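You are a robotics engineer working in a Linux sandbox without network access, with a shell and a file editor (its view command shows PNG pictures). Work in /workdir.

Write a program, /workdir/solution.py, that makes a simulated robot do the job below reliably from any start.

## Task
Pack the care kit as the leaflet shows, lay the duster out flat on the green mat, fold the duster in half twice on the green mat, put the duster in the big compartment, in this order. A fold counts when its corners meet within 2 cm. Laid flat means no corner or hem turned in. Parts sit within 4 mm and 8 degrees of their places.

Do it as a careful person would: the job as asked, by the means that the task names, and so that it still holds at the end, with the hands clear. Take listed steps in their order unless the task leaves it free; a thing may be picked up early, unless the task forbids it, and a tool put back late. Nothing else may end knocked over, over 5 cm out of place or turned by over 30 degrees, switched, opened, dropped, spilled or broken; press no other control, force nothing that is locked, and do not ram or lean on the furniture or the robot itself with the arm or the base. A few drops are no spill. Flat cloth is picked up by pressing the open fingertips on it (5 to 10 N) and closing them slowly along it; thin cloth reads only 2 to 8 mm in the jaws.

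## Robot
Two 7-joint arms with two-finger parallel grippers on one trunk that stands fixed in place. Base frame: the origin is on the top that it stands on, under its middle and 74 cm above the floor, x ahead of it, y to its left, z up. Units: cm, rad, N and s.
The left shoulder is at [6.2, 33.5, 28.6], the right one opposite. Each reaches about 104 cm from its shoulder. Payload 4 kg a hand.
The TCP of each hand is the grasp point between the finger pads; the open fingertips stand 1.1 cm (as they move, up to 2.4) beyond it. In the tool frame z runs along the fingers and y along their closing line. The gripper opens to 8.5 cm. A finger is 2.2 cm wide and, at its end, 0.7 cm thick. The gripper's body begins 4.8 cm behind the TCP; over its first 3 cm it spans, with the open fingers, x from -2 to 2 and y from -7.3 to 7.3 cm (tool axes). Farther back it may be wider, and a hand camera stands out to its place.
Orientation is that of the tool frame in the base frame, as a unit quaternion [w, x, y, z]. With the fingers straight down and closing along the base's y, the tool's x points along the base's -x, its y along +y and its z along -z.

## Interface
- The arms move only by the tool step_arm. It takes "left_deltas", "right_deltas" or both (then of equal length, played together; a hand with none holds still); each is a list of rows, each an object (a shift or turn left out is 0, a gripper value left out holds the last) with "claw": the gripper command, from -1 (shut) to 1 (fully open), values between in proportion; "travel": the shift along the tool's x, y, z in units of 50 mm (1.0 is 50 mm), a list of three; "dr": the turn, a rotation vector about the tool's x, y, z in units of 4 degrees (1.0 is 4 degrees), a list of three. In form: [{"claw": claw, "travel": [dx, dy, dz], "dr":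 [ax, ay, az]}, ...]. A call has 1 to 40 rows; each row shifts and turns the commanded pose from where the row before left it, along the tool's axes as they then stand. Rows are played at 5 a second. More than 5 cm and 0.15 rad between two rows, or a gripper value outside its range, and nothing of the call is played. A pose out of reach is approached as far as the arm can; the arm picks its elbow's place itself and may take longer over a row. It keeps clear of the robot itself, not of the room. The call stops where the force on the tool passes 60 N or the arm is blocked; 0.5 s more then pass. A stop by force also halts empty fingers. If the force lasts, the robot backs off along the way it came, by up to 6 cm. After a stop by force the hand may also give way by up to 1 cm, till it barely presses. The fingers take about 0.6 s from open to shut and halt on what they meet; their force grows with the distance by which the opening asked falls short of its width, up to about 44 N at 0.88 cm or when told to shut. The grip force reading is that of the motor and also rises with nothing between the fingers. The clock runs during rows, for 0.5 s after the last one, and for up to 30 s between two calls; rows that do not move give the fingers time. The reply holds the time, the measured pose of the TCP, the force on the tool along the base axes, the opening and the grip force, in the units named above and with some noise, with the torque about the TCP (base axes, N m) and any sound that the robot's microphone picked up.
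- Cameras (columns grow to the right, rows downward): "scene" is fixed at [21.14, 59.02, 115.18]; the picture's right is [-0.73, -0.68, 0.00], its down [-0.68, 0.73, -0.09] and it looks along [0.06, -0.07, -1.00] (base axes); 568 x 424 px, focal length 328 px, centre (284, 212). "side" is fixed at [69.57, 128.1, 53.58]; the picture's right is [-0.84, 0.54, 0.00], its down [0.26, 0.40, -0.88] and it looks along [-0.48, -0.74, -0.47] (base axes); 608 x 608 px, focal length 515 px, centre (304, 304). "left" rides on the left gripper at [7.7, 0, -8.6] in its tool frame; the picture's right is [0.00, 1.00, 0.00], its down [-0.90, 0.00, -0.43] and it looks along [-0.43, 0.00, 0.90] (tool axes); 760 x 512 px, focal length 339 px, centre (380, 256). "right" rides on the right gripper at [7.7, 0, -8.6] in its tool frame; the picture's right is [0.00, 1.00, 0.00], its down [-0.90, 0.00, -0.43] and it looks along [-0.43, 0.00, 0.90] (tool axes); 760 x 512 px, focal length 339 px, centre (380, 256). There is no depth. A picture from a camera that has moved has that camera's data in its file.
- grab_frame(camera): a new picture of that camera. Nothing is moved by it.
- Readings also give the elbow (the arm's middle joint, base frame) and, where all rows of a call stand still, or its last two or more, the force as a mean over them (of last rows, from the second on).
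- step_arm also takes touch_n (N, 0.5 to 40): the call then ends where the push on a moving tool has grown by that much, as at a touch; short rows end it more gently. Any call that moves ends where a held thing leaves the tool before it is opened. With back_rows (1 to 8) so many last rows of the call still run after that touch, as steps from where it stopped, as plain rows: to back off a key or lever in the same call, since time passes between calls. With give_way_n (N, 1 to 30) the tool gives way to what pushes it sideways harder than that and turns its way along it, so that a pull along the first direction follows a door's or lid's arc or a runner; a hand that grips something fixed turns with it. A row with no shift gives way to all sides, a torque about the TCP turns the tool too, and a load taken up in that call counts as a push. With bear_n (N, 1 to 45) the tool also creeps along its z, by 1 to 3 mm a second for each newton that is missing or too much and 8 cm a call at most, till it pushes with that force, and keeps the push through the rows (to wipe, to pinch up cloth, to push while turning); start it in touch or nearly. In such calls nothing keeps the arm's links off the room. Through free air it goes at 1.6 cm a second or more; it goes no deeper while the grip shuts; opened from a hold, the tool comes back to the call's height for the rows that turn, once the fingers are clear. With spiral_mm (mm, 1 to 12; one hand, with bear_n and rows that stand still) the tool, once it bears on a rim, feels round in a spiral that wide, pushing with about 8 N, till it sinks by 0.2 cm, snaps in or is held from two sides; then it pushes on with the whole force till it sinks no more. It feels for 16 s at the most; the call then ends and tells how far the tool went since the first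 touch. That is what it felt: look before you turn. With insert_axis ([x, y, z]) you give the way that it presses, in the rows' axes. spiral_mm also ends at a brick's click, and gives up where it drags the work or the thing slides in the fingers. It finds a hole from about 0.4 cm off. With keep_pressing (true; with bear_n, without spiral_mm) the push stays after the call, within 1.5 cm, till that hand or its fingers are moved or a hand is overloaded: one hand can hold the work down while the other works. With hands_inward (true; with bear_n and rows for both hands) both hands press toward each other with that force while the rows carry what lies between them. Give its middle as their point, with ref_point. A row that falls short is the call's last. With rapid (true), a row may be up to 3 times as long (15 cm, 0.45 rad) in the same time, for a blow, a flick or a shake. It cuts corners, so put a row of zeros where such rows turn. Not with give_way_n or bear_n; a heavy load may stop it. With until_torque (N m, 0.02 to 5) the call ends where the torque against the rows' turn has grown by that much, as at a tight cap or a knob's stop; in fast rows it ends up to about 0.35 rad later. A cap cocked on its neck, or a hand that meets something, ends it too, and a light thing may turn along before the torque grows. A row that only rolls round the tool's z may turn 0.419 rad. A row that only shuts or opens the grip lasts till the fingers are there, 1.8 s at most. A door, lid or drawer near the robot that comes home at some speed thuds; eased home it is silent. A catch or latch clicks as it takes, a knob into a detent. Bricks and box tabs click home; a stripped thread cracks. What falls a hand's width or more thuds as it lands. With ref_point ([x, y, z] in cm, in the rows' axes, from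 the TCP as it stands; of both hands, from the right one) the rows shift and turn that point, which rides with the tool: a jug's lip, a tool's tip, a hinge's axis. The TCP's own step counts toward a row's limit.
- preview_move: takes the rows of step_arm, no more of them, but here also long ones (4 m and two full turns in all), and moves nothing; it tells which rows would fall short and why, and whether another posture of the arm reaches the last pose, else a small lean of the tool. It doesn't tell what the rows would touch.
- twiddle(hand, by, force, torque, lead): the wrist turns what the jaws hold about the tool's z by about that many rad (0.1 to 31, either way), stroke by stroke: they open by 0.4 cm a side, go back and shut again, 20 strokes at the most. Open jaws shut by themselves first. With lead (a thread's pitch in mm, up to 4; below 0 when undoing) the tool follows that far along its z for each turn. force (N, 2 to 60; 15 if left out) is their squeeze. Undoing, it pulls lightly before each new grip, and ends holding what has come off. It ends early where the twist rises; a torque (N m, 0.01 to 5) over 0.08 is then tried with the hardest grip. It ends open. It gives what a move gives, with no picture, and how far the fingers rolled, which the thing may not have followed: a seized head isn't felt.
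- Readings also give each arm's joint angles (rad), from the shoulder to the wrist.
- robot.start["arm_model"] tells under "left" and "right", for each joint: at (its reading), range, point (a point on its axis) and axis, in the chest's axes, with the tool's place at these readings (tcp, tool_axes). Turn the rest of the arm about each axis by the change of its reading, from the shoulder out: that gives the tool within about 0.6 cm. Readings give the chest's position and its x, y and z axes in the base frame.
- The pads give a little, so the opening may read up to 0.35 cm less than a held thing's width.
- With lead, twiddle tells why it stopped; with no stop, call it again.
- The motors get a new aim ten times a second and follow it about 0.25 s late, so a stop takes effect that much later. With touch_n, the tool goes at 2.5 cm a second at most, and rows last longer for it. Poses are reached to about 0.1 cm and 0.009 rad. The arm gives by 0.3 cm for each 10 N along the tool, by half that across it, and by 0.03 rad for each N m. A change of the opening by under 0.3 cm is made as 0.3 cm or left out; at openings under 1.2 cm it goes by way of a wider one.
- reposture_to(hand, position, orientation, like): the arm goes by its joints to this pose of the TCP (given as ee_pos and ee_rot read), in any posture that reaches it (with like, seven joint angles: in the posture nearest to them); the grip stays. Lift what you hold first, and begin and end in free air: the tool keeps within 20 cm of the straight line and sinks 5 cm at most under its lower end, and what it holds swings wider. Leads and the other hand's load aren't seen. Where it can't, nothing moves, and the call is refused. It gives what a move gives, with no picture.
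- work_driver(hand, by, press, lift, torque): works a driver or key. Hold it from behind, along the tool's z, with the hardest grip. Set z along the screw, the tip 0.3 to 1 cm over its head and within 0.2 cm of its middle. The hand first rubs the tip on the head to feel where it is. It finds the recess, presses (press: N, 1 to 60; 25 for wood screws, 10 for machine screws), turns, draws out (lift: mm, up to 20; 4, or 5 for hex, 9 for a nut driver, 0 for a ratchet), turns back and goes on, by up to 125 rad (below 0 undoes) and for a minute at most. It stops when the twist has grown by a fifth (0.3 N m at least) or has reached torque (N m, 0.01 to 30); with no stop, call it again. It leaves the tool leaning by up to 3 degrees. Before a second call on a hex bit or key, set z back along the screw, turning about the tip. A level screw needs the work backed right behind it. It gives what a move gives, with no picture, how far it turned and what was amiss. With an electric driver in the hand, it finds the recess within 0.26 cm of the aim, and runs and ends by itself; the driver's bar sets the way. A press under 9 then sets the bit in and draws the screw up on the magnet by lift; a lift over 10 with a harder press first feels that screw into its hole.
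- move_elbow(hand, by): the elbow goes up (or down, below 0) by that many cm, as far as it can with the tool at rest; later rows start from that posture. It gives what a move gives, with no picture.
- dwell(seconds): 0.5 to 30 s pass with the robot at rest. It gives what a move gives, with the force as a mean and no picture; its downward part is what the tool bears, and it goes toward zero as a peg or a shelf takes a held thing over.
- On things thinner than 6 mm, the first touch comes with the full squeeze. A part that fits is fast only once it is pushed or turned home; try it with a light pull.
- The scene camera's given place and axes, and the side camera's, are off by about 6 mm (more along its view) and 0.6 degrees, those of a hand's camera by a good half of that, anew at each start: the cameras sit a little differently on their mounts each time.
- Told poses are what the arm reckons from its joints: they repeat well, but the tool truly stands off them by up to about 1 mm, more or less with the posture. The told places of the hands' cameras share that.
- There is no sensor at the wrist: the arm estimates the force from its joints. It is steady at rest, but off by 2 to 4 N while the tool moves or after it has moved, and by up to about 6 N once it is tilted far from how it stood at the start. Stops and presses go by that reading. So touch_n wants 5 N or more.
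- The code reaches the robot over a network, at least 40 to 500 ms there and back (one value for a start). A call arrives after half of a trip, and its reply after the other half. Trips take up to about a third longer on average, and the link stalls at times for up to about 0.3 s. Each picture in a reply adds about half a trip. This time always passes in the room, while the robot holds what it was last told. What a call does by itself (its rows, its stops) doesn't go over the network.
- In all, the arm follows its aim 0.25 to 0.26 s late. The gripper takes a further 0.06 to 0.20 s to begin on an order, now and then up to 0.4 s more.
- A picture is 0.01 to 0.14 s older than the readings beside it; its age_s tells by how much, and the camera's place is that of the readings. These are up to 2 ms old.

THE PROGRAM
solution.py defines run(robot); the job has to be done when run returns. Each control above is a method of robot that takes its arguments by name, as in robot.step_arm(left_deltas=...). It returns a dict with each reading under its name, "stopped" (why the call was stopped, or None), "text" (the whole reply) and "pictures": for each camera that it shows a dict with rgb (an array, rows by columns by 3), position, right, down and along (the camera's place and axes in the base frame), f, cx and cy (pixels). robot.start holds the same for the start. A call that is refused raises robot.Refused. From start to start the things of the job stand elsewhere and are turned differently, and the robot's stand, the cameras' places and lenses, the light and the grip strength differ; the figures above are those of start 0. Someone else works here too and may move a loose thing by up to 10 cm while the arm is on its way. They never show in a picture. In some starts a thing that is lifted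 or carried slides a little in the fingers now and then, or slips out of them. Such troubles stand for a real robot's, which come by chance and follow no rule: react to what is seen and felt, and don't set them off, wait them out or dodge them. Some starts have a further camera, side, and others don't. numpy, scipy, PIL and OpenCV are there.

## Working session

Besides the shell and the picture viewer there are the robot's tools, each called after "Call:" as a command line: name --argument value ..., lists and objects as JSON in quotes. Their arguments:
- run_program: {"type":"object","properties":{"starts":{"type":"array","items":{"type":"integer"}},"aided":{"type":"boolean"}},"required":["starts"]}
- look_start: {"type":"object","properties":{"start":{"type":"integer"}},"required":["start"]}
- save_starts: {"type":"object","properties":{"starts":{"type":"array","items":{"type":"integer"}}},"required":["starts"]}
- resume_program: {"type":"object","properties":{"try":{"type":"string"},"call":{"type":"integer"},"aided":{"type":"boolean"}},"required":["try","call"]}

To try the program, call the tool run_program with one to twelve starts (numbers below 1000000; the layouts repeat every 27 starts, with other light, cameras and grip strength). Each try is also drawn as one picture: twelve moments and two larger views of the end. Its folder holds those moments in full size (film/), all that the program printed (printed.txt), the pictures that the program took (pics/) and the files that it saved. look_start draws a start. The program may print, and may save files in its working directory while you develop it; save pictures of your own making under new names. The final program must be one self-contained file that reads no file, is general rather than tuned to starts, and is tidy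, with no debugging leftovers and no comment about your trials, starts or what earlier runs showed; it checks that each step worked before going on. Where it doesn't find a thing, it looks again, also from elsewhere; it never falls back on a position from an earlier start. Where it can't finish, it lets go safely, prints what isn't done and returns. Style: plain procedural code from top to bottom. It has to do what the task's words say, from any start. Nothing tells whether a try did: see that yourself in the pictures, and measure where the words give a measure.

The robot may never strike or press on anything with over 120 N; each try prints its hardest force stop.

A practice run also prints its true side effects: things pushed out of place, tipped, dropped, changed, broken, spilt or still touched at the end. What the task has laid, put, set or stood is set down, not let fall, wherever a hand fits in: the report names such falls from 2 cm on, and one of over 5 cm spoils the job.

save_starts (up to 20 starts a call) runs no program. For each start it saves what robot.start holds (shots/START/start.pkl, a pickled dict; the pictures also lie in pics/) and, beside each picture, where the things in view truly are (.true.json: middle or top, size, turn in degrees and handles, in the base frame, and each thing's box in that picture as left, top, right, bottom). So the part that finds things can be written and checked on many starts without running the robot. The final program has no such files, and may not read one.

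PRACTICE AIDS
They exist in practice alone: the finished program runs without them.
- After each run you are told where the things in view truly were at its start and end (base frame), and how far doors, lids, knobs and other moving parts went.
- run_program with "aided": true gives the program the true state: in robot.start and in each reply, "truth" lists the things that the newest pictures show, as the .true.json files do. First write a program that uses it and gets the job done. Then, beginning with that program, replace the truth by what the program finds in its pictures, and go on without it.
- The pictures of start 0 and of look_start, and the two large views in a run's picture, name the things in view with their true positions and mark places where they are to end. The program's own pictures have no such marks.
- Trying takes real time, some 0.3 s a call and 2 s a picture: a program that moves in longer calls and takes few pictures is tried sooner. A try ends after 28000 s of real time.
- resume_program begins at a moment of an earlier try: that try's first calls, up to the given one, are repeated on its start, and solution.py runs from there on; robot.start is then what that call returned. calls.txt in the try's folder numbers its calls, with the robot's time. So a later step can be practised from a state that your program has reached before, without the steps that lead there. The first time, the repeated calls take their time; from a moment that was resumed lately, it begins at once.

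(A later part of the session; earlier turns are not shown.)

```bash
cd /workdir; ls; ls src dev; wc -l src/*.py; cat dev/build.sh; cat src/head.py src/motion.py
```

```text
dev
layouts.txt
pics
runs
shots
solution.py
src
start0
dev:
bench.py
build.sh
cloth_old.py
cloth_v2.py
col.py
common.py
e1.py
e10.py
e11.py
e12.py
e13.py
e14.py
e15.py
e16.py
e17.py
e18.py
e19.py
e2.py
e20.py
e21.py
e22.py
e3.py
e4.py
e5.py
e6.py
e7.py
e8.py
e9.py
fit_parts.py
fit_tray.py
flaps.py
flats.py
last.sh
mock.py
mont.py
motion_old.py
off.py
packsum.py
pin.py
sum.py
t1.py
t10.py
t11.py
t12.py
t13.py
t14.py
t15.py
t2.py
t3.py
t4.py
t5.py
t6.py
t7.py
t8.py
t9.py
top.py
util.py
v14.py
v17.py

src:
cloth.py
head.py
kin.py
kit.py
motion.py
move0.py
pack.py
see.py
  449 src/cloth.py
   18 src/head.py
   48 src/kin.py
  210 src/kit.py
  269 src/motion.py
   35 src/move0.py
  299 src/pack.py
  119 src/see.py
 1447 total
#!/bin/bash
# usage: build.sh experiment.py
cd /workdir; cat src/head.py src/motion.py src/see.py src/kit.py src/pack.py src/cloth.py dev/common.py "$@" > solution.py; python3 -c "import solution"
import contextlib
import functools
import itertools

import cv2
import numpy as np
from scipy import ndimage, optimize
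from scipy.spatial import distance
from scipy.spatial.transform import Rotation

HANDS = ("left", "right")
S = {}


class Unfinished(Exception):
    """A step that could not be done."""



# ---------------------------------------------------------------- poses and moves
# A pose is [x, y, z, yaw, lean_x, lean_y]: the fingers point down, tipped toward the lean by its length in rad.
# At yaw 0 the hand camera looks toward +x and the fingers close along y.

UPPER_ARM, FOREARM, WRIST, TIP = 42.1, 31.4, 31.0, 2.35
HAND_SPOTS = np.array([[0, 0, -WRIST], [0, 0, -23], [0, 0, -16], [0, 0, -9], [0, 4, -6], [0, -4, -6], [7.7, 0, -8.6], [0, 0, 0]])
OFF_COLUMN = np.array([17, 15, 13.5, 10.5, 9.3, 9.3, 9, 7.5])
RADII = np.array([6.5, 6, 5.5, 4.8, 3, 3, 4, 2] + [6.5] * 6)


def rot(v):
    return Rotation.from_rotvec(np.asarray(v, float)).as_matrix()


def rotvec(R):
    return Rotation.from_matrix(R).as_rotvec()


def unit(v):
    v = np.asarray(v, float)
    return v / (np.linalg.norm(v) + 1e-12)


def heading(angle):
    return np.array([np.cos(angle), np.sin(angle)])


def bearing(v):
    return np.arctan2(v[1], v[0])


def wrap(angle, period=2 * np.pi):
    return (angle + period / 2) % period - period / 2


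def pose(xy, z, yaw, lean=(0, 0)):
    return np.array([xy[0], xy[1], z, yaw, lean[0], lean[1]], float)


def raised(p, dz):
    return p + [0, 0, dz, 0, 0, 0]


def shifted(p, xy):
    return p + [xy[0], xy[1], 0, 0, 0, 0]


def axes(p):
    return rot([p[5], -p[4], 0]) @ rot([0, 0, p[3]]) @ np.diag([-1.0, 1.0, -1.0])


def place_of(numbers):
    """The place for a shift and a rotation vector, six numbers in all."""
    place = np.eye(4)
    place[:3, :3], place[:3, 3] = rot(numbers[3:]), numbers[:3]
    return place


def flat_place(xy, z, yaw):
    return place_of([xy[0], xy[1], z, 0, 0, yaw])


def carried(place, points):
    return np.asarray(points, float) @ place[:3, :3].T + place[:3, 3]


def fingertips(gap):
    """How far the fingertips stand beyond the TCP at this opening."""
    return np.sqrt(5.7 ** 2 - (gap / 2 - 0.6) ** 2) - 3.3


def tips_of(p):
    return p[:3] + TIP * axes(p)[:, 2]


def tool_place(p):
    place = np.eye(4)
    place[:3, :3], place[:3, 3] = axes(p), p[:3]
    return place


def pose_of(xyz, R, yaw_near):
    lean = unit(R[:2, 2]) * np.arctan2(np.linalg.norm(R[:2, 2]), -R[2, 2])
    yaw = bearing(-(rot([-lean[1], lean[0], 0]) @ R)[:, 0])
    return pose(xyz, xyz[2], yaw_near + wrap(yaw - yaw_near), lean)


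def measured(hand):
    """The pose that the arm reports, with the yaw unwound to match its last joint."""
    reply = S["reply"]
    xyz = np.array(reply[hand + "_ee_pos"])
    R = Rotation.from_quat(np.roll(reply[hand + "_ee_rot"], -1)).as_matrix()
    joint = reply[hand + "_joint angles"][6] * (-1 if hand == "left" else 1)
    return pose_of(xyz, R, bearing(xyz - WRIST * R[:, 2] - S["shoulder"][hand]) - np.pi + joint)


def opening(hand):
    return S["reply"][hand + "_opening"]


def force(hand):
    return np.array(S["reply"][hand + "_contact_force"])


def rows_along(poses, gaps=None):
    """step_arm rows that lead through the poses, one row for each after the first."""
    rows = []
    for i in range(1, len(poses)):
        R = axes(poses[i - 1])
        row = {"travel": (R.T @ (poses[i][:3] - poses[i - 1][:3]) / 5).tolist(),
               "dr": (rotvec(R.T @ axes(poses[i])) / np.radians(4)).tolist()}
        if gaps is not None:
            row["claw"] = float(np.clip(gaps[i - 1] / 4.25 - 1, -1, 1))
        rows.append(row)
    return rows


def move(paths, step=4.0, gap=None, **options):
    """Plays straight legs through each hand's waypoints, the hands in step. Tells whether no stop came."""
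    paths = {h: np.vstack([S["aim"][h], p]) for h, p in paths.items()}
    dense = {h: [p[0]] for h, p in paths.items()}
    for leg in range(1, len(next(iter(paths.values())))):
        count = max(1, int(np.ceil(row_count(np.array([p[leg] - p[leg - 1] for p in paths.values()]), step).max() - 1e-6)))
        while max(np.linalg.norm(rotvec(axes(a).T @ axes(b))) for p in paths.values()
                  for a, b in itertools.pairwise(np.linspace(p[leg - 1], p[leg], count + 1))) > 0.148:
            count += 1
        for h, p in paths.items():
            dense[h] += list(np.linspace(p[leg - 1], p[leg], count + 1)[1:])
    total = len(next(iter(dense.values()))) - 1
    gaps = None if gap is None else np.interp(np.linspace(0, 1, total), np.linspace(0, 1, np.size(gap)), np.ravel(gap))
    rows = {h: rows_along(d, gaps) for h, d in dense.items()}
    for first in range(0, total, 40):
        S["reply"] = S["robot"].step_arm(**{h + "_deltas": r[first:first + 40] for h, r in rows.items()}, **options)
        short = False
        for h in paths:
            S["aim"][h] = dense[h][min(first + 40, total)]
            off = measured(h) - S["aim"][h]
            short |= np.linalg.norm(off[:3]) > 1.2 or np.abs(off[3:]).max() > 0.08
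        log("move", {h: (S["aim"][h], measured(h) - S["aim"][h], force(h), opening(h), S["reply"][h + "_joint angles"], S["reply"][h + "_elbow"]) for h in paths}, S["reply"]["stopped"])  # DEV
        trace({h: (dense[h][first:first + 41], S["reply"][h + "_joint angles"]) for h in paths})  # DEV
        if S["reply"]["stopped"] or short:
            log("SHORT", {h: (S["aim"][h], measured(h), S["reply"][h + "_joint angles"]) for h in paths}, S["reply"]["stopped"], remarks())  # DEV
            for h in paths:
                S["aim"][h] = measured(h)
            return False
    return True


def grip(hands, gap):
    S["reply"] = S["robot"].step_arm(**{h + "_deltas": [{"claw": float(np.clip(gap / 4.25 - 1, -1, 1))}] for h in hands})


def other(hand):
    return HANDS[hand == "left"]


def placed(poses, spots):
    """Where the spots of the tool lie at each of the poses."""
    zero = np.zeros(len(poses))
    R = (Rotation.from_rotvec(np.c_[poses[:, 5], -poses[:, 4], zero]) * Rotation.from_rotvec(np.c_[zero, zero, poses[:, 3]])).as_matrix()
    return poses[:, None, :3] + (np.asarray(spots) * [-1, 1, -1]) @ R.transpose(0, 2, 1)


def skeleton(hand, poses):
    """Points along the arm at each pose, with the elbow up: the wrist comes first and the elbow last."""
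    spots, top = placed(poses, HAND_SPOTS), S["shoulder"][hand]
    wrist = spots[:, 0]
    reach = np.linalg.norm(wrist - top, axis=1, keepdims=True)
    out = (wrist - top) / reach
    up = ([0, 0, 1] - out * out[:, 2:]) / np.sqrt(1.0001 - out[:, 2:] ** 2)
    along = np.clip((UPPER_ARM ** 2 - FOREARM ** 2 + reach ** 2) / (2 * reach), 0, UPPER_ARM)
    elbow = top + along * out + np.sqrt(UPPER_ARM ** 2 - along ** 2) * up
    links = [end + (elbow - end) * share for end, share in ((top, 0.25), (top, 0.5), (top, 0.75), (wrist, 0.33), (wrist, 0.67), (top, 1))]
    return np.concatenate([spots, np.stack(links, 1)], 1)


def strain(hand, poses, beside):
    """For each pose, by how many cm it misses being easy: in reach, off the joints' ends, the left column and the other arm."""
    arm, top = skeleton(hand, poses), S["shoulder"][hand]
    wrist = arm[:, 0] - top
    reach = np.linalg.norm(wrist, axis=1)
    forward = np.sum((arm[:, -1] - top)[:, :2] * heading(bearing(wrist.T)).T, axis=1)
    turn = np.abs(poses[:, 3] - bearing(wrist.T) + np.pi)
    spots = arm[:, :len(HAND_SPOTS)]
    bend = np.sum((arm[:, -1] - spots[:, 0]) * (spots[:, -1] - spots[:, 0]), axis=1) / FOREARM
    column = (OFF_COLUMN - np.linalg.norm(spots[..., :2] - S["shoulder"]["left"][:2], axis=2)) * (spots[..., 2] < 42)
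    apart = distance.cdist(arm.reshape(-1, 3), skeleton(other(hand), beside[None])[0]).reshape(len(poses), len(RADII), -1)
    overlap = (RADII + RADII[:, None] - apart).max((1, 2))
    return np.maximum(0, [26.5 - reach, reach - 71.5, 6 - forward, 30 * (turn - 2.75), bend - 11, column.max(1), overlap]).sum(0)


def eased(hand, p, beside):
    """The pose, leaned about the fingertips as little as is needed to make it easy."""
    if strain(hand, p[None], beside)[0] == 0:
        return p
    best = p
    for size in (1.1, 0.25, 0.06):
        poses = np.tile(best, (121, 1))
        poses[:, 4:] += np.mgrid[-1:1:11j, -1:1:11j].reshape(2, -1).T * size
        poses[:, :3] += tips_of(p) - placed(poses, [(0, 0, TIP)])[:, 0]
        best = poses[np.argmin(strain(hand, poses, beside) + 4 * np.sum((poses[:, 4:] - p[4:]) ** 2, axis=1))]
    return best


def both_eased(poses):
    """The poses of one hand or of both, eased with the other hand where it will be."""
    now = dict(S["aim"], **poses)
    for hand in sorted(poses, reverse=True) * len(poses):
        now[hand] = eased(hand, poses[hand], now[other(hand)])
    return {hand: now[hand] for hand in poses}


def glide(paths, step=4.0, **options):
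    """Like move, but the hands lean on the way wherever they have to."""
    out = {h: [S["aim"][h]] for h in paths}
    full = {h: [S["aim"][h]] + list(p) for h, p in paths.items()}
    for leg in range(1, len(next(iter(full.values())))):
        spans = np.array([p[leg] - p[leg - 1] for p in full.values()])
        shares = np.linspace(0, 1, 1 + int(np.ceil(row_count(spans, 2.5).max() / 2 + 1e-6)))[1:]
        marks = [both_eased({h: p[leg - 1] + t * (p[leg] - p[leg - 1]) for h, p in full.items()}) for t in shares]
        marks = {h: np.array([out[h][-1]] + [m[h] for m in marks]) for h in paths}
        cost = np.r_[0, np.cumsum(np.max([row_count(np.diff(m, axis=0), step) for m in marks.values()], axis=0) + 1e-9)]
        at = np.linspace(0, cost[-1], int(np.ceil(cost[-1])) + 1)[1:]
        for h, m in marks.items():
            out[h] += list(np.column_stack([np.interp(at, cost, m[:, k]) for k in range(6)]))
    return move({h: p[1:] for h, p in out.items()}, step=4.9, **options)


def row_count(spans, step):
    return np.maximum(np.linalg.norm(spans[:, :3], axis=1) / step, np.linalg.norm(spans[:, 3:], axis=1) / 0.135)


def joint_signs(hand):
    return np.array([1, 1, -1, 1, -1, 1, -1]) * np.where(np.arange(7) % 2, 1, 1 if hand == "right" else -1)


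def chain(angles):
    """The turn made by joints that roll and bend in turn."""
    return functools.reduce(np.matmul, [rot((0, q, 0) if k % 2 else (0, 0, q)) for k, q in enumerate(angles)])


def raise_elbows():
    """Brings an elbow that has swung aside back over its arm. The hand has to be in free air."""
    for hand in HANDS:
        now, joints = measured(hand), S["reply"][hand + "_joint angles"]
        wrist, elbow = skeleton(hand, now[None])[0, [0, -1]] - S["shoulder"][hand]
        if np.linalg.norm(elbow + S["shoulder"][hand] - S["reply"][hand + "_elbow"]) > 7 and now[2] > 9:
            out, signs = unit(wrist[:2]), joint_signs(hand)
            like = [bearing(out), np.arctan2(elbow[:2] @ out, elbow[2]), 0, np.arccos(unit(elbow) @ unit(wrist - elbow))]
            roll, bend, spin = Rotation.from_matrix(chain(like).T @ chain(signs * joints)).as_euler("ZYZ")
            if abs(roll) > np.pi / 2:
                roll, bend, spin = wrap(roll + np.pi), -bend, wrap(spin + np.pi)
            before = joints, S["reply"]["clock"], signs * (like + [roll, bend, spin])  # DEV
            with contextlib.suppress(S["robot"].Refused):
                S["reply"] = S["robot"].reposture_to(hand=hand, position=S["reply"][hand + "_ee_pos"], orientation=S["reply"][hand + "_ee_rot"],
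                                                     like=(signs * (like + [roll, bend, spin])).tolist())
            S["aim"][hand] = measured(hand)
            log("elbow", hand, before, S["reply"][hand + "_joint angles"], elbow + S["shoulder"][hand] - S["reply"][hand + "_elbow"], remarks())  # DEV


def begin(robot):
    S.update(robot=robot, reply=robot.start, mount={}, white={}, shoulder={})
    for hand in HANDS:
        joints = np.add(robot.start["arm_model"][hand]["point"], robot.start["chest position"])
        S["shoulder"][hand] = np.r_[joints[0, :2], joints[1, 2]]
    S["aim"] = {hand: measured(hand) for hand in HANDS}
```

```bash
cd /workdir; cat src/cloth.py
```

```text
# ---------------------------------------------------------------- seeing the duster
# An outline is a counter-clockwise ring of points, STEP apart. A tip is a convex corner of it.
SIDE, CELL, STEP = 29.8, 0.15, 0.25


def across(v):
    return np.array([-v[1], v[0]])


def park(hand):
    fly(pose((32, -18), 22, -np.pi / 2) if hand == "right" else pose((32, 68), 28, -2.2), hand)


def overview(shift):
    """Two pictures from high over the table in front of the left arm, with the right arm out of the way."""
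    park("right")
    views = []
    for spot, yaw in (((26, 18.5), -np.pi / 2), ((30, -20.5), -np.pi)):
        fly(pose(S["shoulder"]["left"][:2] + spot + shift, 35, yaw), gap=8.5)
        raise_elbows()
        views.append(picture())
    return views


def map_of(views, colour, corner, size, z):
    """The cells of the plane at height z that have the colour in every view that shows them."""
    return np.fmin.reduce([from_above(view, mask_of(view, colour), corner, size, z, CELL) for view in views]) > 0.5


def largest_patch(mask):
    rings = cv2.findContours(np.uint8(mask), cv2.RETR_EXTERNAL, cv2.CHAIN_APPROX_NONE)[0]
    return max(rings, key=cv2.contourArea, default=np.zeros((1, 1, 2), np.int32))[:, 0, ::-1]


def find_mat():
    """Finds the middle of the green mat and the table's front edge."""
    for shift in ((0, 0), (7, 0), (4, 10)):
        views, corner = overview(shift), S["shoulder"]["left"][:2] - (20, 40)
        green, pale = [map_of(views, colour, corner, (90, 90), 0.1) for colour in ("mat", "table")]
        ring = largest_patch(cv2.morphologyEx(np.uint8(green), cv2.MORPH_OPEN, np.ones((9, 9))))
        low, high = ring.min(0), ring.max(0)
        beyond = pale[high[0] + 6:, low[1]:high[1] + 1].mean(1) < 0.5
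        if np.all(np.abs((high - low) * CELL - 2 * MAT_HALF) < 2) and beyond.any():
            S["mat"], S["edge"] = corner + CELL * (low + high) / 2, corner[0] + CELL * (high[0] + 6 + beyond.argmax())
            log("MAT", S["mat"], S["edge"], truth("green mat") and truth("green mat")["top"])  # DEV
            return
    raise Unfinished("the green mat was not found")


def outline_in(views, z):
    """The outline of the duster at the height z, on the table or in the big compartment, or None."""
    corner = np.array([0, S["mat"][1] - 56])
    size = (S["edge"] + 5, S["case"][1, 3] + CASE_SIZE[1] / 2 - corner[1])
    brown, orange = [map_of(views, colour, corner, size, z) for colour in ("brown", "orange")]
    cells = corner + CELL * np.dstack(np.indices(brown.shape))
    x, y = np.moveaxis((cells - S["case"][:2, 3]) @ S["case"][:2, :2], -1, 0)
    on_table = (cells[..., 0] < S["edge"] - 0.4) & (y < -CASE_SIZE[1] / 2 - 0.6)
    mask = np.where(on_table, brown, orange & ((x > DIVIDER_X) | (y < -CASE_SIZE[1] / 2)))
    ring = corner + CELL * largest_patch(cv2.morphologyEx(np.uint8(mask), cv2.MORPH_OPEN, np.ones((3, 3))))
    if abs(area(ring)) < 40:
        return None
    ring = ndimage.gaussian_filter1d(ring[::int(np.sign(area(ring)))], 1.5, axis=0, mode="wrap")
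    run = np.r_[0, np.cumsum(np.linalg.norm(np.diff(ring, axis=0), axis=1))]
    return np.column_stack([np.interp(np.arange(0, run[-1], STEP), run, c) for c in ring.T])


def area(ring):
    return cv2.contourArea(ring.astype(np.float32), oriented=True)


def tips_on(ring):
    """The outline's tips, each with its index, point, angle, way into the cloth and the ways of its two sides."""
    def arm(sign, near, far):
        ways = np.roll(ring, -sign * far, 0) - np.roll(ring, -sign * near, 0)
        return np.arctan2(ways[:, 1], ways[:, 0])

    sharp = (arm(-1, 0, 10) - arm(1, 0, 10)) % (2 * np.pi)
    ahead, behind = arm(1, 3, 18), arm(-1, 3, 18)
    angle = (behind - ahead + 0.5) % (2 * np.pi) - 0.5
    peaks = np.flatnonzero((sharp == ndimage.minimum_filter1d(sharp, 21, mode="wrap")) & (sharp < 2.5))
    return [dict(k=k, at=ring[k], angle=angle[k], way=heading(ahead[k] + angle[k] / 2), ahead=heading(ahead[k]), behind=heading(behind[k]))
            for k in peaks if ring[k, 0] < S["edge"] + 1]


def bow(ring, a, b):
    """How far the outline strays from the straight line on its way from one tip to another."""
    between = np.roll(ring, -a["k"], 0)[:(b["k"] - a["k"]) % len(ring) + 1]
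    return np.abs((between - a["at"]) @ across(unit(b["at"] - a["at"]))).max()


def look_at_compartment():
    views = [view_from(compartment() + shift, 24, yaw) for shift, yaw in (((0, 3), -np.pi / 2), ((-2, -6), -np.pi))]
    case_in(views)
    return views


def look_at_duster(z, in_case):
    """The duster's outline at the height z. Looks from elsewhere while it is not seen."""
    for attempt, shift in enumerate(((0, 0), (7, 0), (4, 10), (4, -8))):
        views = (look_at_compartment() if in_case or attempt else []) + overview(shift)
        S["last views"] = views[-2:]  # DEV
        ring = outline_in(views, z)
        if ring is not None:
            return ring
    raise Unfinished("the duster was not found")


def box_of(ring):
    """The corners of the four-sided figure that fits the outline's sides, counter-clockwise from the near right one."""
    corners = cv2.boxPoints(cv2.minAreaRect(ring.astype(np.float32))).astype(float)
    corners = corners[np.argsort(bearing((corners - corners.mean(0)).T))]
    for _ in range(2):
        lines = []
        for a, b in zip(corners, np.roll(corners, -1, 0)):
            along, off = (ring - a) @ (b - a) / np.sum((b - a) ** 2), (ring - a) @ across(unit(b - a))
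            side = ring[(np.abs(along - 0.5) < 0.4) & (np.abs(off) < 4)]
            line = cv2.fitLine(np.float32(side if len(side) > 9 else [a, b]), cv2.DIST_HUBER, 0.2, 0.01, 0.01).ravel()
            lines.append(np.r_[across(line[:2]), across(line[:2]) @ line[2:]])
        corners = np.array([np.linalg.lstsq(np.array([p, q])[:, :2], [p[2], q[2]], rcond=None)[0] for p, q in zip(np.roll(lines, 1, 0), lines)])
    return corners


def has_shape(ring, size, short, over, blunt):
    """Whether the outline is a rectangle of this size along x and y, with its sides short or over and its corners blunt by no more."""
    corners = box_of(ring)
    off = np.linalg.norm(np.roll(corners, -1, 0) - corners, axis=1) - np.tile(size, 2)
    log("shape?", size, area(ring) / np.prod(size), area(ring) / area(corners), off, distance.cdist(corners, ring).min(1))  # DEV
    return -short < off.min() and off.max() < over and distance.cdist(corners, ring).min(1).max() < blunt and area(ring) > 0.96 * area(corners)


def compartment():
    return carried(S["case"], np.r_[COMPARTMENT, 0])[:2]


def put_in(ring):
    return np.abs((ring - compartment()) @ S["case"][:2, :2]).max() < 9.4


# ---------------------------------------------------------------- handling the duster

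def surface(point):
    return MAT_Z if np.all(np.abs(point - S["mat"]) < MAT_HALF) else ground_at(np.r_[point, 0])


def upright_at(point, z, yaw):
    return pose(point, z + TIP, yaw)


def low_pose(hand, point, z, yaw, beside, slack):
    """The easiest pose with both shut fingertips at the point and the height z, within about the slack of the yaw; its cost first."""
    swing, lean = [a.ravel() for a in np.meshgrid(np.linspace(-1.2, 1.2, 17), np.linspace(-0.75, 0.75, 21))]
    way = heading(yaw + swing).T
    back = TIP * np.sin(lean) - np.clip(lean * 2, -0.5, 0.5)
    poses = np.column_stack([point - way * back[:, None], z + TIP * np.cos(lean) + 1.1 * np.abs(np.sin(lean)), yaw + swing, way * lean[:, None]])
    cost = 3 * strain(hand, poses, beside) + 3 * np.abs(lean) + 0.5 * np.abs(swing) + 4 * np.maximum(0, np.abs(swing) - slack)
    return cost.min(), poses[cost.argmin()]


def plan_pinch(hand, tip, depth, end, turn, beside):
    """The cost and the pose of a pinch so deep in from the tip, if the hand is to turn so far on its way to the end."""
    point, plans = tip["at"] + depth * tip["way"], []
    for yaw in wrap(bearing(tip["way"]) - np.pi / 2, np.pi) + np.arange(-2, 2) * np.pi:
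        cost, p = low_pose(hand, point, surface(point), yaw, beside, 0.15)
        plans.append((cost + 0.7 * low_pose(hand, end, 1, yaw + turn, S["aim"][other(hand)] + [0, 0, 99, 0, 0, 0], 0.4)[0], p))
    return min(plans, key=lambda plan: plan[0])


def held():
    return [hand for hand in HANDS if 0.09 < opening(hand) < 2]


def pinch(poses, gap, ways=None):
    """Presses the open fingertips on the cloth, shuts them at the poses and lifts a little. Returns the hands that hold cloth.

    With a way into the cloth, the inner fingertip stays put while the outer one comes from beyond the edge.
    """
    starts = dict(poses)
    for hand in ways or ():
        closing = heading(poses[hand][3] + np.pi / 2)
        starts[hand] = shifted(poses[hand], -closing * np.sign(closing @ ways[hand]) * gap / 2)
    for hand in sorted(poses):
        fly(raised(starts[hand], 10), hand, gap=gap)
    raise_elbows()
    move({h: [raised(p, 3), raised(p, 1.5), raised(p, 0.6), raised(p, 0)] for h, p in starts.items()})
    log("set", {h: force(h) for h in poses})  # DEV
    shares = np.r_[0, np.linspace(0, 1, 7), 1, 1]
    move({h: starts[h] + shares[:, None] * (p - starts[h]) for h, p in poses.items()}, gap=gap * (1 - shares), bear_n=7)
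    log("pinched", {h: (opening(h), force(h)[2], measured(h)[2] - poses[h][2]) for h in poses})  # DEV
    move({h: [raised(p, 2.5)] for h, p in poses.items()}, step=1)
    S["aim"].update({h: measured(h) for h in poses})
    rel("lifted")  # DEV
    return held()


def stroke(point, shift, gap):
    """Presses the left fingertips lightly on the cloth at the point and draws it along by the shift."""
    tight = min((point, point + shift), key=lambda spot: np.linalg.norm(spot - S["shoulder"]["left"][:2]))
    plans = [low_pose("left", tight, surface(point), yaw, S["aim"]["right"], 0.3) for yaw in wrap(bearing(shift), np.pi) + np.arange(-2, 1) * np.pi]
    p = shifted(min(plans, key=lambda plan: plan[0])[1], point - tight)
    p[:3] += (TIP - fingertips(gap)) * axes(p)[:, 2]
    fly(raised(p, 8), gap=gap)
    move({"left": [raised(p, 2), raised(p, 1), raised(p, 0.4)]})
    move({"left": [raised(p, 0.4)] * 2 + [shifted(raised(p, 0.4), shift)]}, step=0.5, bear_n=4)
    log("stroked", point, shift, force("left"))  # DEV
    glide({"left": [raised(S["aim"]["left"], 9)]}, step=3)


def let_go(hands, gap=3.0, sweeps=None):
    """Opens the fingers, sweeps the loose flap outward with them and lifts the hands."""
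    grip(hands, gap)
    if sweeps:
        move({h: [shifted(S["aim"][h], sweeps[h])] for h in hands}, step=1)
    glide({h: [raised(S["aim"][h], 9)] for h in hands}, step=3)


def set_down(hands):
    """Lowers what the hands still hold, over the table, and lets go."""
    if held():
        spots = {h: np.minimum(tips_of(S["aim"][h])[:2], (S["edge"] - 8, 999)) for h in held()}
        glide({h: [upright_at(spots[h], z, S["aim"][h][3]) for z in (tips_of(S["aim"][h])[2], surface(spots[h]) + 1.2)] for h in spots}, step=3)
    let_go(hands)


def trail_ends():
    lane, y = S["edge"] - 16, S["mat"][1]
    return np.array([(lane, y - 33), (lane, y + 2)])


def trail(hand):
    """Lets the duster hang from one hand and draws it down along the table, so that it lies stretched out."""
    let_go([other(hand)])
    park(other(hand))
    start, end = trail_ends()
    now, way = S["aim"][hand], unit(end - start)
    yaw = np.clip(now[3], -4.2, -0.6)
    glide({hand: [upright_at(now[:2], max(now[2], 24), now[3]), upright_at(start, 40, yaw)]})
    glide({hand: [upright_at(start + 3 * way, 32, yaw), upright_at(start + 14 * way, 17, yaw), upright_at(end - 5 * way, 2.5, yaw),
                  upright_at(end, 1.2, yaw)]}, step=3)
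    dus("trailed")  # DEV
    S["creased"] = [end]
    let_go([hand])


def lay_ends(span, final):
    """Where the hands end when they have drawn the duster onto the table."""
    inset = (SIDE - span) / 2
    right = np.array([11.6 + inset, min(S["mat"][1] - 17, 26) + inset] if final else [16.0, min(S["mat"][1] + 5 - span, 22)])
    return {"right": right, "left": right + (0, span)}


def span_now():
    return tips_of(S["aim"]["left"])[:2] - tips_of(S["aim"]["right"])[:2]


def spread(turns, final):
    """Lets the duster hang taut between the hands and draws it over the table's front edge toward the robot. Tells whether both held on."""
    line, middle = span_now(), np.mean([tips_of(S["aim"][h])[:2] for h in HANDS], axis=0)
    span, turn, yaws = np.linalg.norm(line), wrap(np.pi / 2 - bearing(line)), {h: S["aim"][h][3] for h in HANDS}
    hang, sign = np.array([S["edge"] - 9, S["mat"][1] - 13]), {"left": 1, "right": -1}
    ends = lay_ends(span, final)
    turns = {h: low_pose(h, ends[h], 1, yaws[h] + turns[h], raised(S["aim"][other(h)], 99), 0.4)[1][3] - yaws[h] for h in HANDS}
    if not glide({h: [upright_at(middle + t * (hang - middle) + sign[h] * span / 2 * heading(bearing(line) + t * turn), z, yaws[h] + t * turns[h])
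                      for t, z in ((0, 12), (0.25, 22), (0.5, 29), (0.75, 33), (1, 34))] for h in HANDS}):
        return False
    before = span  # DEV
    move({h: [shifted(S["aim"][h], (0, sign[h] * (42 - span) / 2))] for h in HANDS}, step=0.5, touch_n=6)
    log("stretched", before, span_now(), {h: (force(h), opening(h)) for h in HANDS}, S["reply"]["stopped"])  # DEV
    dus("hanging")  # DEV
    if len(held()) < 2:
        return False
    span = np.linalg.norm(span_now()) - S["v"]["slack"]
    final = final and 23 < span < 30
    ends, yaws, edge = lay_ends(span, final), {h: S["aim"][h][3] for h in HANDS}, S["edge"]
    way = (edge - 9, 34), (edge + 2, 34), (edge + 1, 22), (edge - 9, 10), (22, 3)
    last = {h: low_pose(h, ends[h], 0.42 if final else 1.5, yaws[h], raised(S["aim"][other(h)], 99), 0.4)[1] for h in HANDS}
    if not glide({h: [upright_at((x, ends[h][1]), z, yaws[h]) for x, z in way] + [last[h]] for h in HANDS}, step=3) or len(held()) < 2:
        return False
    dus("laid")  # DEV
    S["creased"] = list(ends.values())
    let_go(HANDS, *((1.6, {"right": (-3.2, -3.8), "left": (-3.5, 3.5)}) if final else ()))
    return True


def promise(ring, a, b):
    """How likely it is that the duster opens out between these tips, and whether they look like the ends of a hem."""
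    length, way = np.linalg.norm(b["at"] - a["at"]), unit(b["at"] - a["at"])
    pointed = sum(np.interp(tip["angle"], [0.3, 1.0, 1.7, 2.2], [0.5, 1, 1, 0]) for tip in (a, b))
    sides = max(min(a["ahead"] @ way, -b["behind"] @ way), min(a["behind"] @ way, -b["ahead"] @ way))
    straight = min(bow(ring, a, b), bow(ring, b, a)) < 1.8
    fits = np.interp(length, [18, 24, 28, 31, 33, 42], [-1, 0, 1.5, 1.5, 0.3, 0.3])
    creased = sum(any(np.linalg.norm(tip["at"] - spot) < 6 for spot in S["creased"]) for tip in (a, b))
    hem = 27.5 < length < 31.5 and (straight or sides > 0.95) and pointed > 1.7
    return pointed + fits + hem * (1 + 0.5 * straight) - 0.4 * creased ** 2, hem


def choose_pair(ring, tips):
    """The best plan for two hands: their poses, the ways into the cloth, and whether the duster is to end on the mat; or None."""
    pairs = [(promise(ring, a, b), a, b) for a, b in itertools.combinations(tips, 2) if np.linalg.norm(a["at"] - b["at"]) > 22]
    best = (-9, None)
    for (mark, hem), *pair in sorted(pairs, key=lambda pair: -pair[0][0])[:4]:
        for ends in (dict(zip(HANDS, pair)), dict(zip(HANDS, pair[::-1]))):
            line = ends["left"]["at"] - ends["right"]["at"]
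            turn, goals = wrap(np.pi / 2 - bearing(line)), lay_ends(np.linalg.norm(line) - 3.5, hem)
            if abs(turn) < 2:
                poses, cost = {"left": eased("left", upright_at(ends["left"]["at"], 0, -np.pi / 2), S["aim"]["right"])}, 0
                flips = across(line) @ (ends["left"]["way"] + ends["right"]["way"]) > 0
                turns = {"left": turn - flips * hem * np.pi / 2, "right": turn + flips * hem * np.pi / 2}
                for hand in ("right", "left"):
                    more, poses[hand] = plan_pinch(hand, ends[hand], 3.4 if hem else 3.8, goals[hand], turns[hand], poses[other(hand)])
                    cost += more
                log("pair", [t["at"] for t in pair], mark, hem, cost)  # DEV
                if mark - 0.15 * cost > best[0] and cost < 14:
                    best = mark - 0.15 * cost, (poses, {hand: ends[hand]["way"] for hand in HANDS}, turns, hem)
                    S["flips"] = flips  # DEV
                    S["chosen"] = ends  # DEV
    return best[1]


def choose_one(ring, tips):
    plans = [(plan_pinch(hand, tip, 4.5, trail_ends()[1], 0, S["aim"][other(hand)] + [0, 0, 99, 0, 0, 0]), hand, tip) for hand in HANDS for tip in tips]
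    (_, p), hand, tip = min(plans, key=lambda plan: 0.3 * plan[0][0] + plan[2]["angle"] + (plan[1] == "right") + 0.5 * np.random.rand())
    S["chosen"] = {hand: tip}  # DEV
    return {hand: p}, {hand: tip["way"]}


def open_out(ring):
    """One step toward a flat duster: both hands spread it by two tips or, failing that, one hand trails it out."""
    tips = tips_on(ring)
    plan = choose_pair(ring, tips)
    poses, ways = plan[:2] if plan else choose_one(ring, tips)
    show(("hem" if plan[3] else "pair") + " flip" * int(S["flips"]) if plan else "one", ring, tips, S["chosen"])  # DEV
    if "left" not in poses:
        park("left")
    if len(pinch(poses, 6.0 if not plan else 4.8 if plan[3] else 5.2, ways)) < len(poses):
        set_down(list(poses))
    elif not (plan and spread(*plan[2:])):
        trail(held()[0]) if held() else let_go(HANDS)


def off_mat(corners):
    """The shift that brings the flat duster onto the mat, as far as the left arm's column allows."""
    low, high = corners.min(0), corners.max(0)
    least = np.maximum(S["mat"] - MAT_HALF, (S["shoulder"]["left"][0] + 5.3, 0))
    return np.maximum(least - low, np.minimum(0, S["mat"] + MAT_HALF - high))


def slide(corners):
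    """Draws the flat duster onto the mat by its leading side."""
    shift = off_mat(corners)
    stroke(corners.mean(0) + shift / np.abs(shift).max() * (SIDE / 2 - 4), shift + (0, 0.8 * unit(shift)[1]), 8.0)


# ---------------------------------------------------------------- folding

def side_tip(corners, k):
    """The middle of the side that follows the corner k, and the way into the cloth from there."""
    a, b = corners[k], corners[(k + 1) % 4]
    return (a + b) / 2, across(unit(b - a))


def first_fold(corners):
    """Both hands lift the duster by the ends of its middle line and lay the two hanging halves down together."""
    right, left = [far + unit(near - far) * (SIDE + np.linalg.norm(near - far)) / 4 for near, far in (corners[:2], corners[:1:-1])]
    way, half, drop = unit(left - right), np.linalg.norm(left - right) / 2 - 1.4, SIDE / 2 - 2.5
    poses = {"left": low_pose("left", left - 1.4 * way, MAT_Z, bearing(-way), S["aim"]["right"], 0)[1]}
    poses["right"] = low_pose("right", right + 1.4 * way, MAT_Z, bearing(-way), poses["left"], 0)[1]
    path = (-3, drop + 2.5), (-1, drop - 1), (0.45 * drop, 0.62 * drop), (0.8 * drop, 0.25 * drop + 0.5), (drop, 1.3)
    paths = {h: [raised(poses[h], drop + 2.5)] + [upright_at(S["mat"] + (2.3 + x, side * half - 1), z, -np.pi / 2) for x, z in path]
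             for h, side in (("left", 1), ("right", -1))}
    if len(pinch(poses, 5)) == 2 and glide(paths, step=2):
        dus("laid")  # DEV
        let_go(HANDS, 2.5, {h: (3.5, 0) for h in HANDS})
    else:
        set_down(HANDS)


def arch(start, end, height):
    """Poses that carry the fingertips over in an arch, from one pose to another."""
    path = []
    for angle in np.linspace(0, np.pi, 9)[1:]:
        share = (1 - np.cos(angle)) / 2
        p = start + share * (end - start)
        p[:3] += tips_of(start) + share * (tips_of(end) - tips_of(start)) - tips_of(p) + [0, 0, height * np.sin(angle)]
        path.append(p)
    return path


def second_fold(corners):
    """The left hand takes the left end over onto the right one."""
    (start, way), (goal, _), depth = side_tip(corners, 2), side_tip(corners, 0), S["v"]["d2"]
    p = low_pose("left", start + depth * way, MAT_Z, bearing(way) - np.pi / 2, S["aim"]["right"], 0)[1]
    end = pose((0, 0), 0, bearing(way) - np.pi / 2, -0.7 * way)
    end[:3] = np.r_[goal - depth * way, 1.9] - tips_of(end)
    if pinch({"left": p}, depth + 1.5, {"left": way}) and glide({"left": arch(S["aim"]["left"], end, 10)}, step=2):
        dus("held")  # DEV
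        let_go(["left"], 2.2, {"left": 5 * way})
    else:
        set_down(["left"])


def put_away(corners):
    """The left hand draws the folded duster by its closed left side over the wall into the big compartment."""
    start, way = side_tip(corners, 2)
    point, middle = start + 2.9 * way, compartment()
    p = low_pose("left", point, surface(point), bearing(way) - np.pi / 2, S["aim"]["right"], 0)[1]
    tips = tips_of(p)
    p[4:] += 0.5 * way
    p[:3] += tips - tips_of(p)
    way_over = [upright_at(point + (0, 5), 4.2, p[3])] + [upright_at(middle + (0, y), z, -np.pi) for y, z in ((-16, 7), (-6, 7), (2, 4.5))]
    path = [q for q in way_over if q[1] > point[1] + 2 and q[1] < middle[1] + 3] + [upright_at(middle + (0, 6.5), 2.3, -np.pi)]
    if pinch({"left": p}, 5.2, {"left": way}) and glide({"left": path}, step=1.8):
        dus("put")  # DEV
        let_go(["left"])
        dus("released")  # DEV
        stroke(middle - (3, 0), np.array([0, -S["v"]["back"]]), 0)
    else:
        set_down(["left"])


def duster_job():
    """Takes the next step that the duster's look calls for, until it lies folded twice in the big compartment."""
    S["creased"], folds, taken = [], 0, False
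    for _ in range(40):
        ring = look_at_duster(0.4 + 0.4 * folds, taken)
        corners = box_of(ring)
        seen(ring, folds, taken)  # DEV
        if folds == 2 and has_shape(ring, (SIDE / 2, SIDE / 2), 2, 2.2 if taken else 1.6, 2.2):
            if put_in(ring):
                return
            show("put", ring)  # DEV
            look_at_compartment()
            put_away(corners)
            taken = True
        elif folds and has_shape(ring, (SIDE / 2, SIDE), 2, 1.2, 2):
            show("fold2", ring)  # DEV
            second_fold(corners)
            folds = 2
        elif not has_shape(ring, (SIDE, SIDE), 1.5, 1.2, 1.1):
            open_out(ring)
            folds, taken = 0, False
        elif np.abs(off_mat(corners)).max() > 1.5:
            show("slide", ring)  # DEV
            slide(corners)
        else:
            show("fold1", ring)  # DEV
            first_fold(corners)
            folds = 1
    raise Unfinished("the duster is not folded twice and in the big compartment")
```

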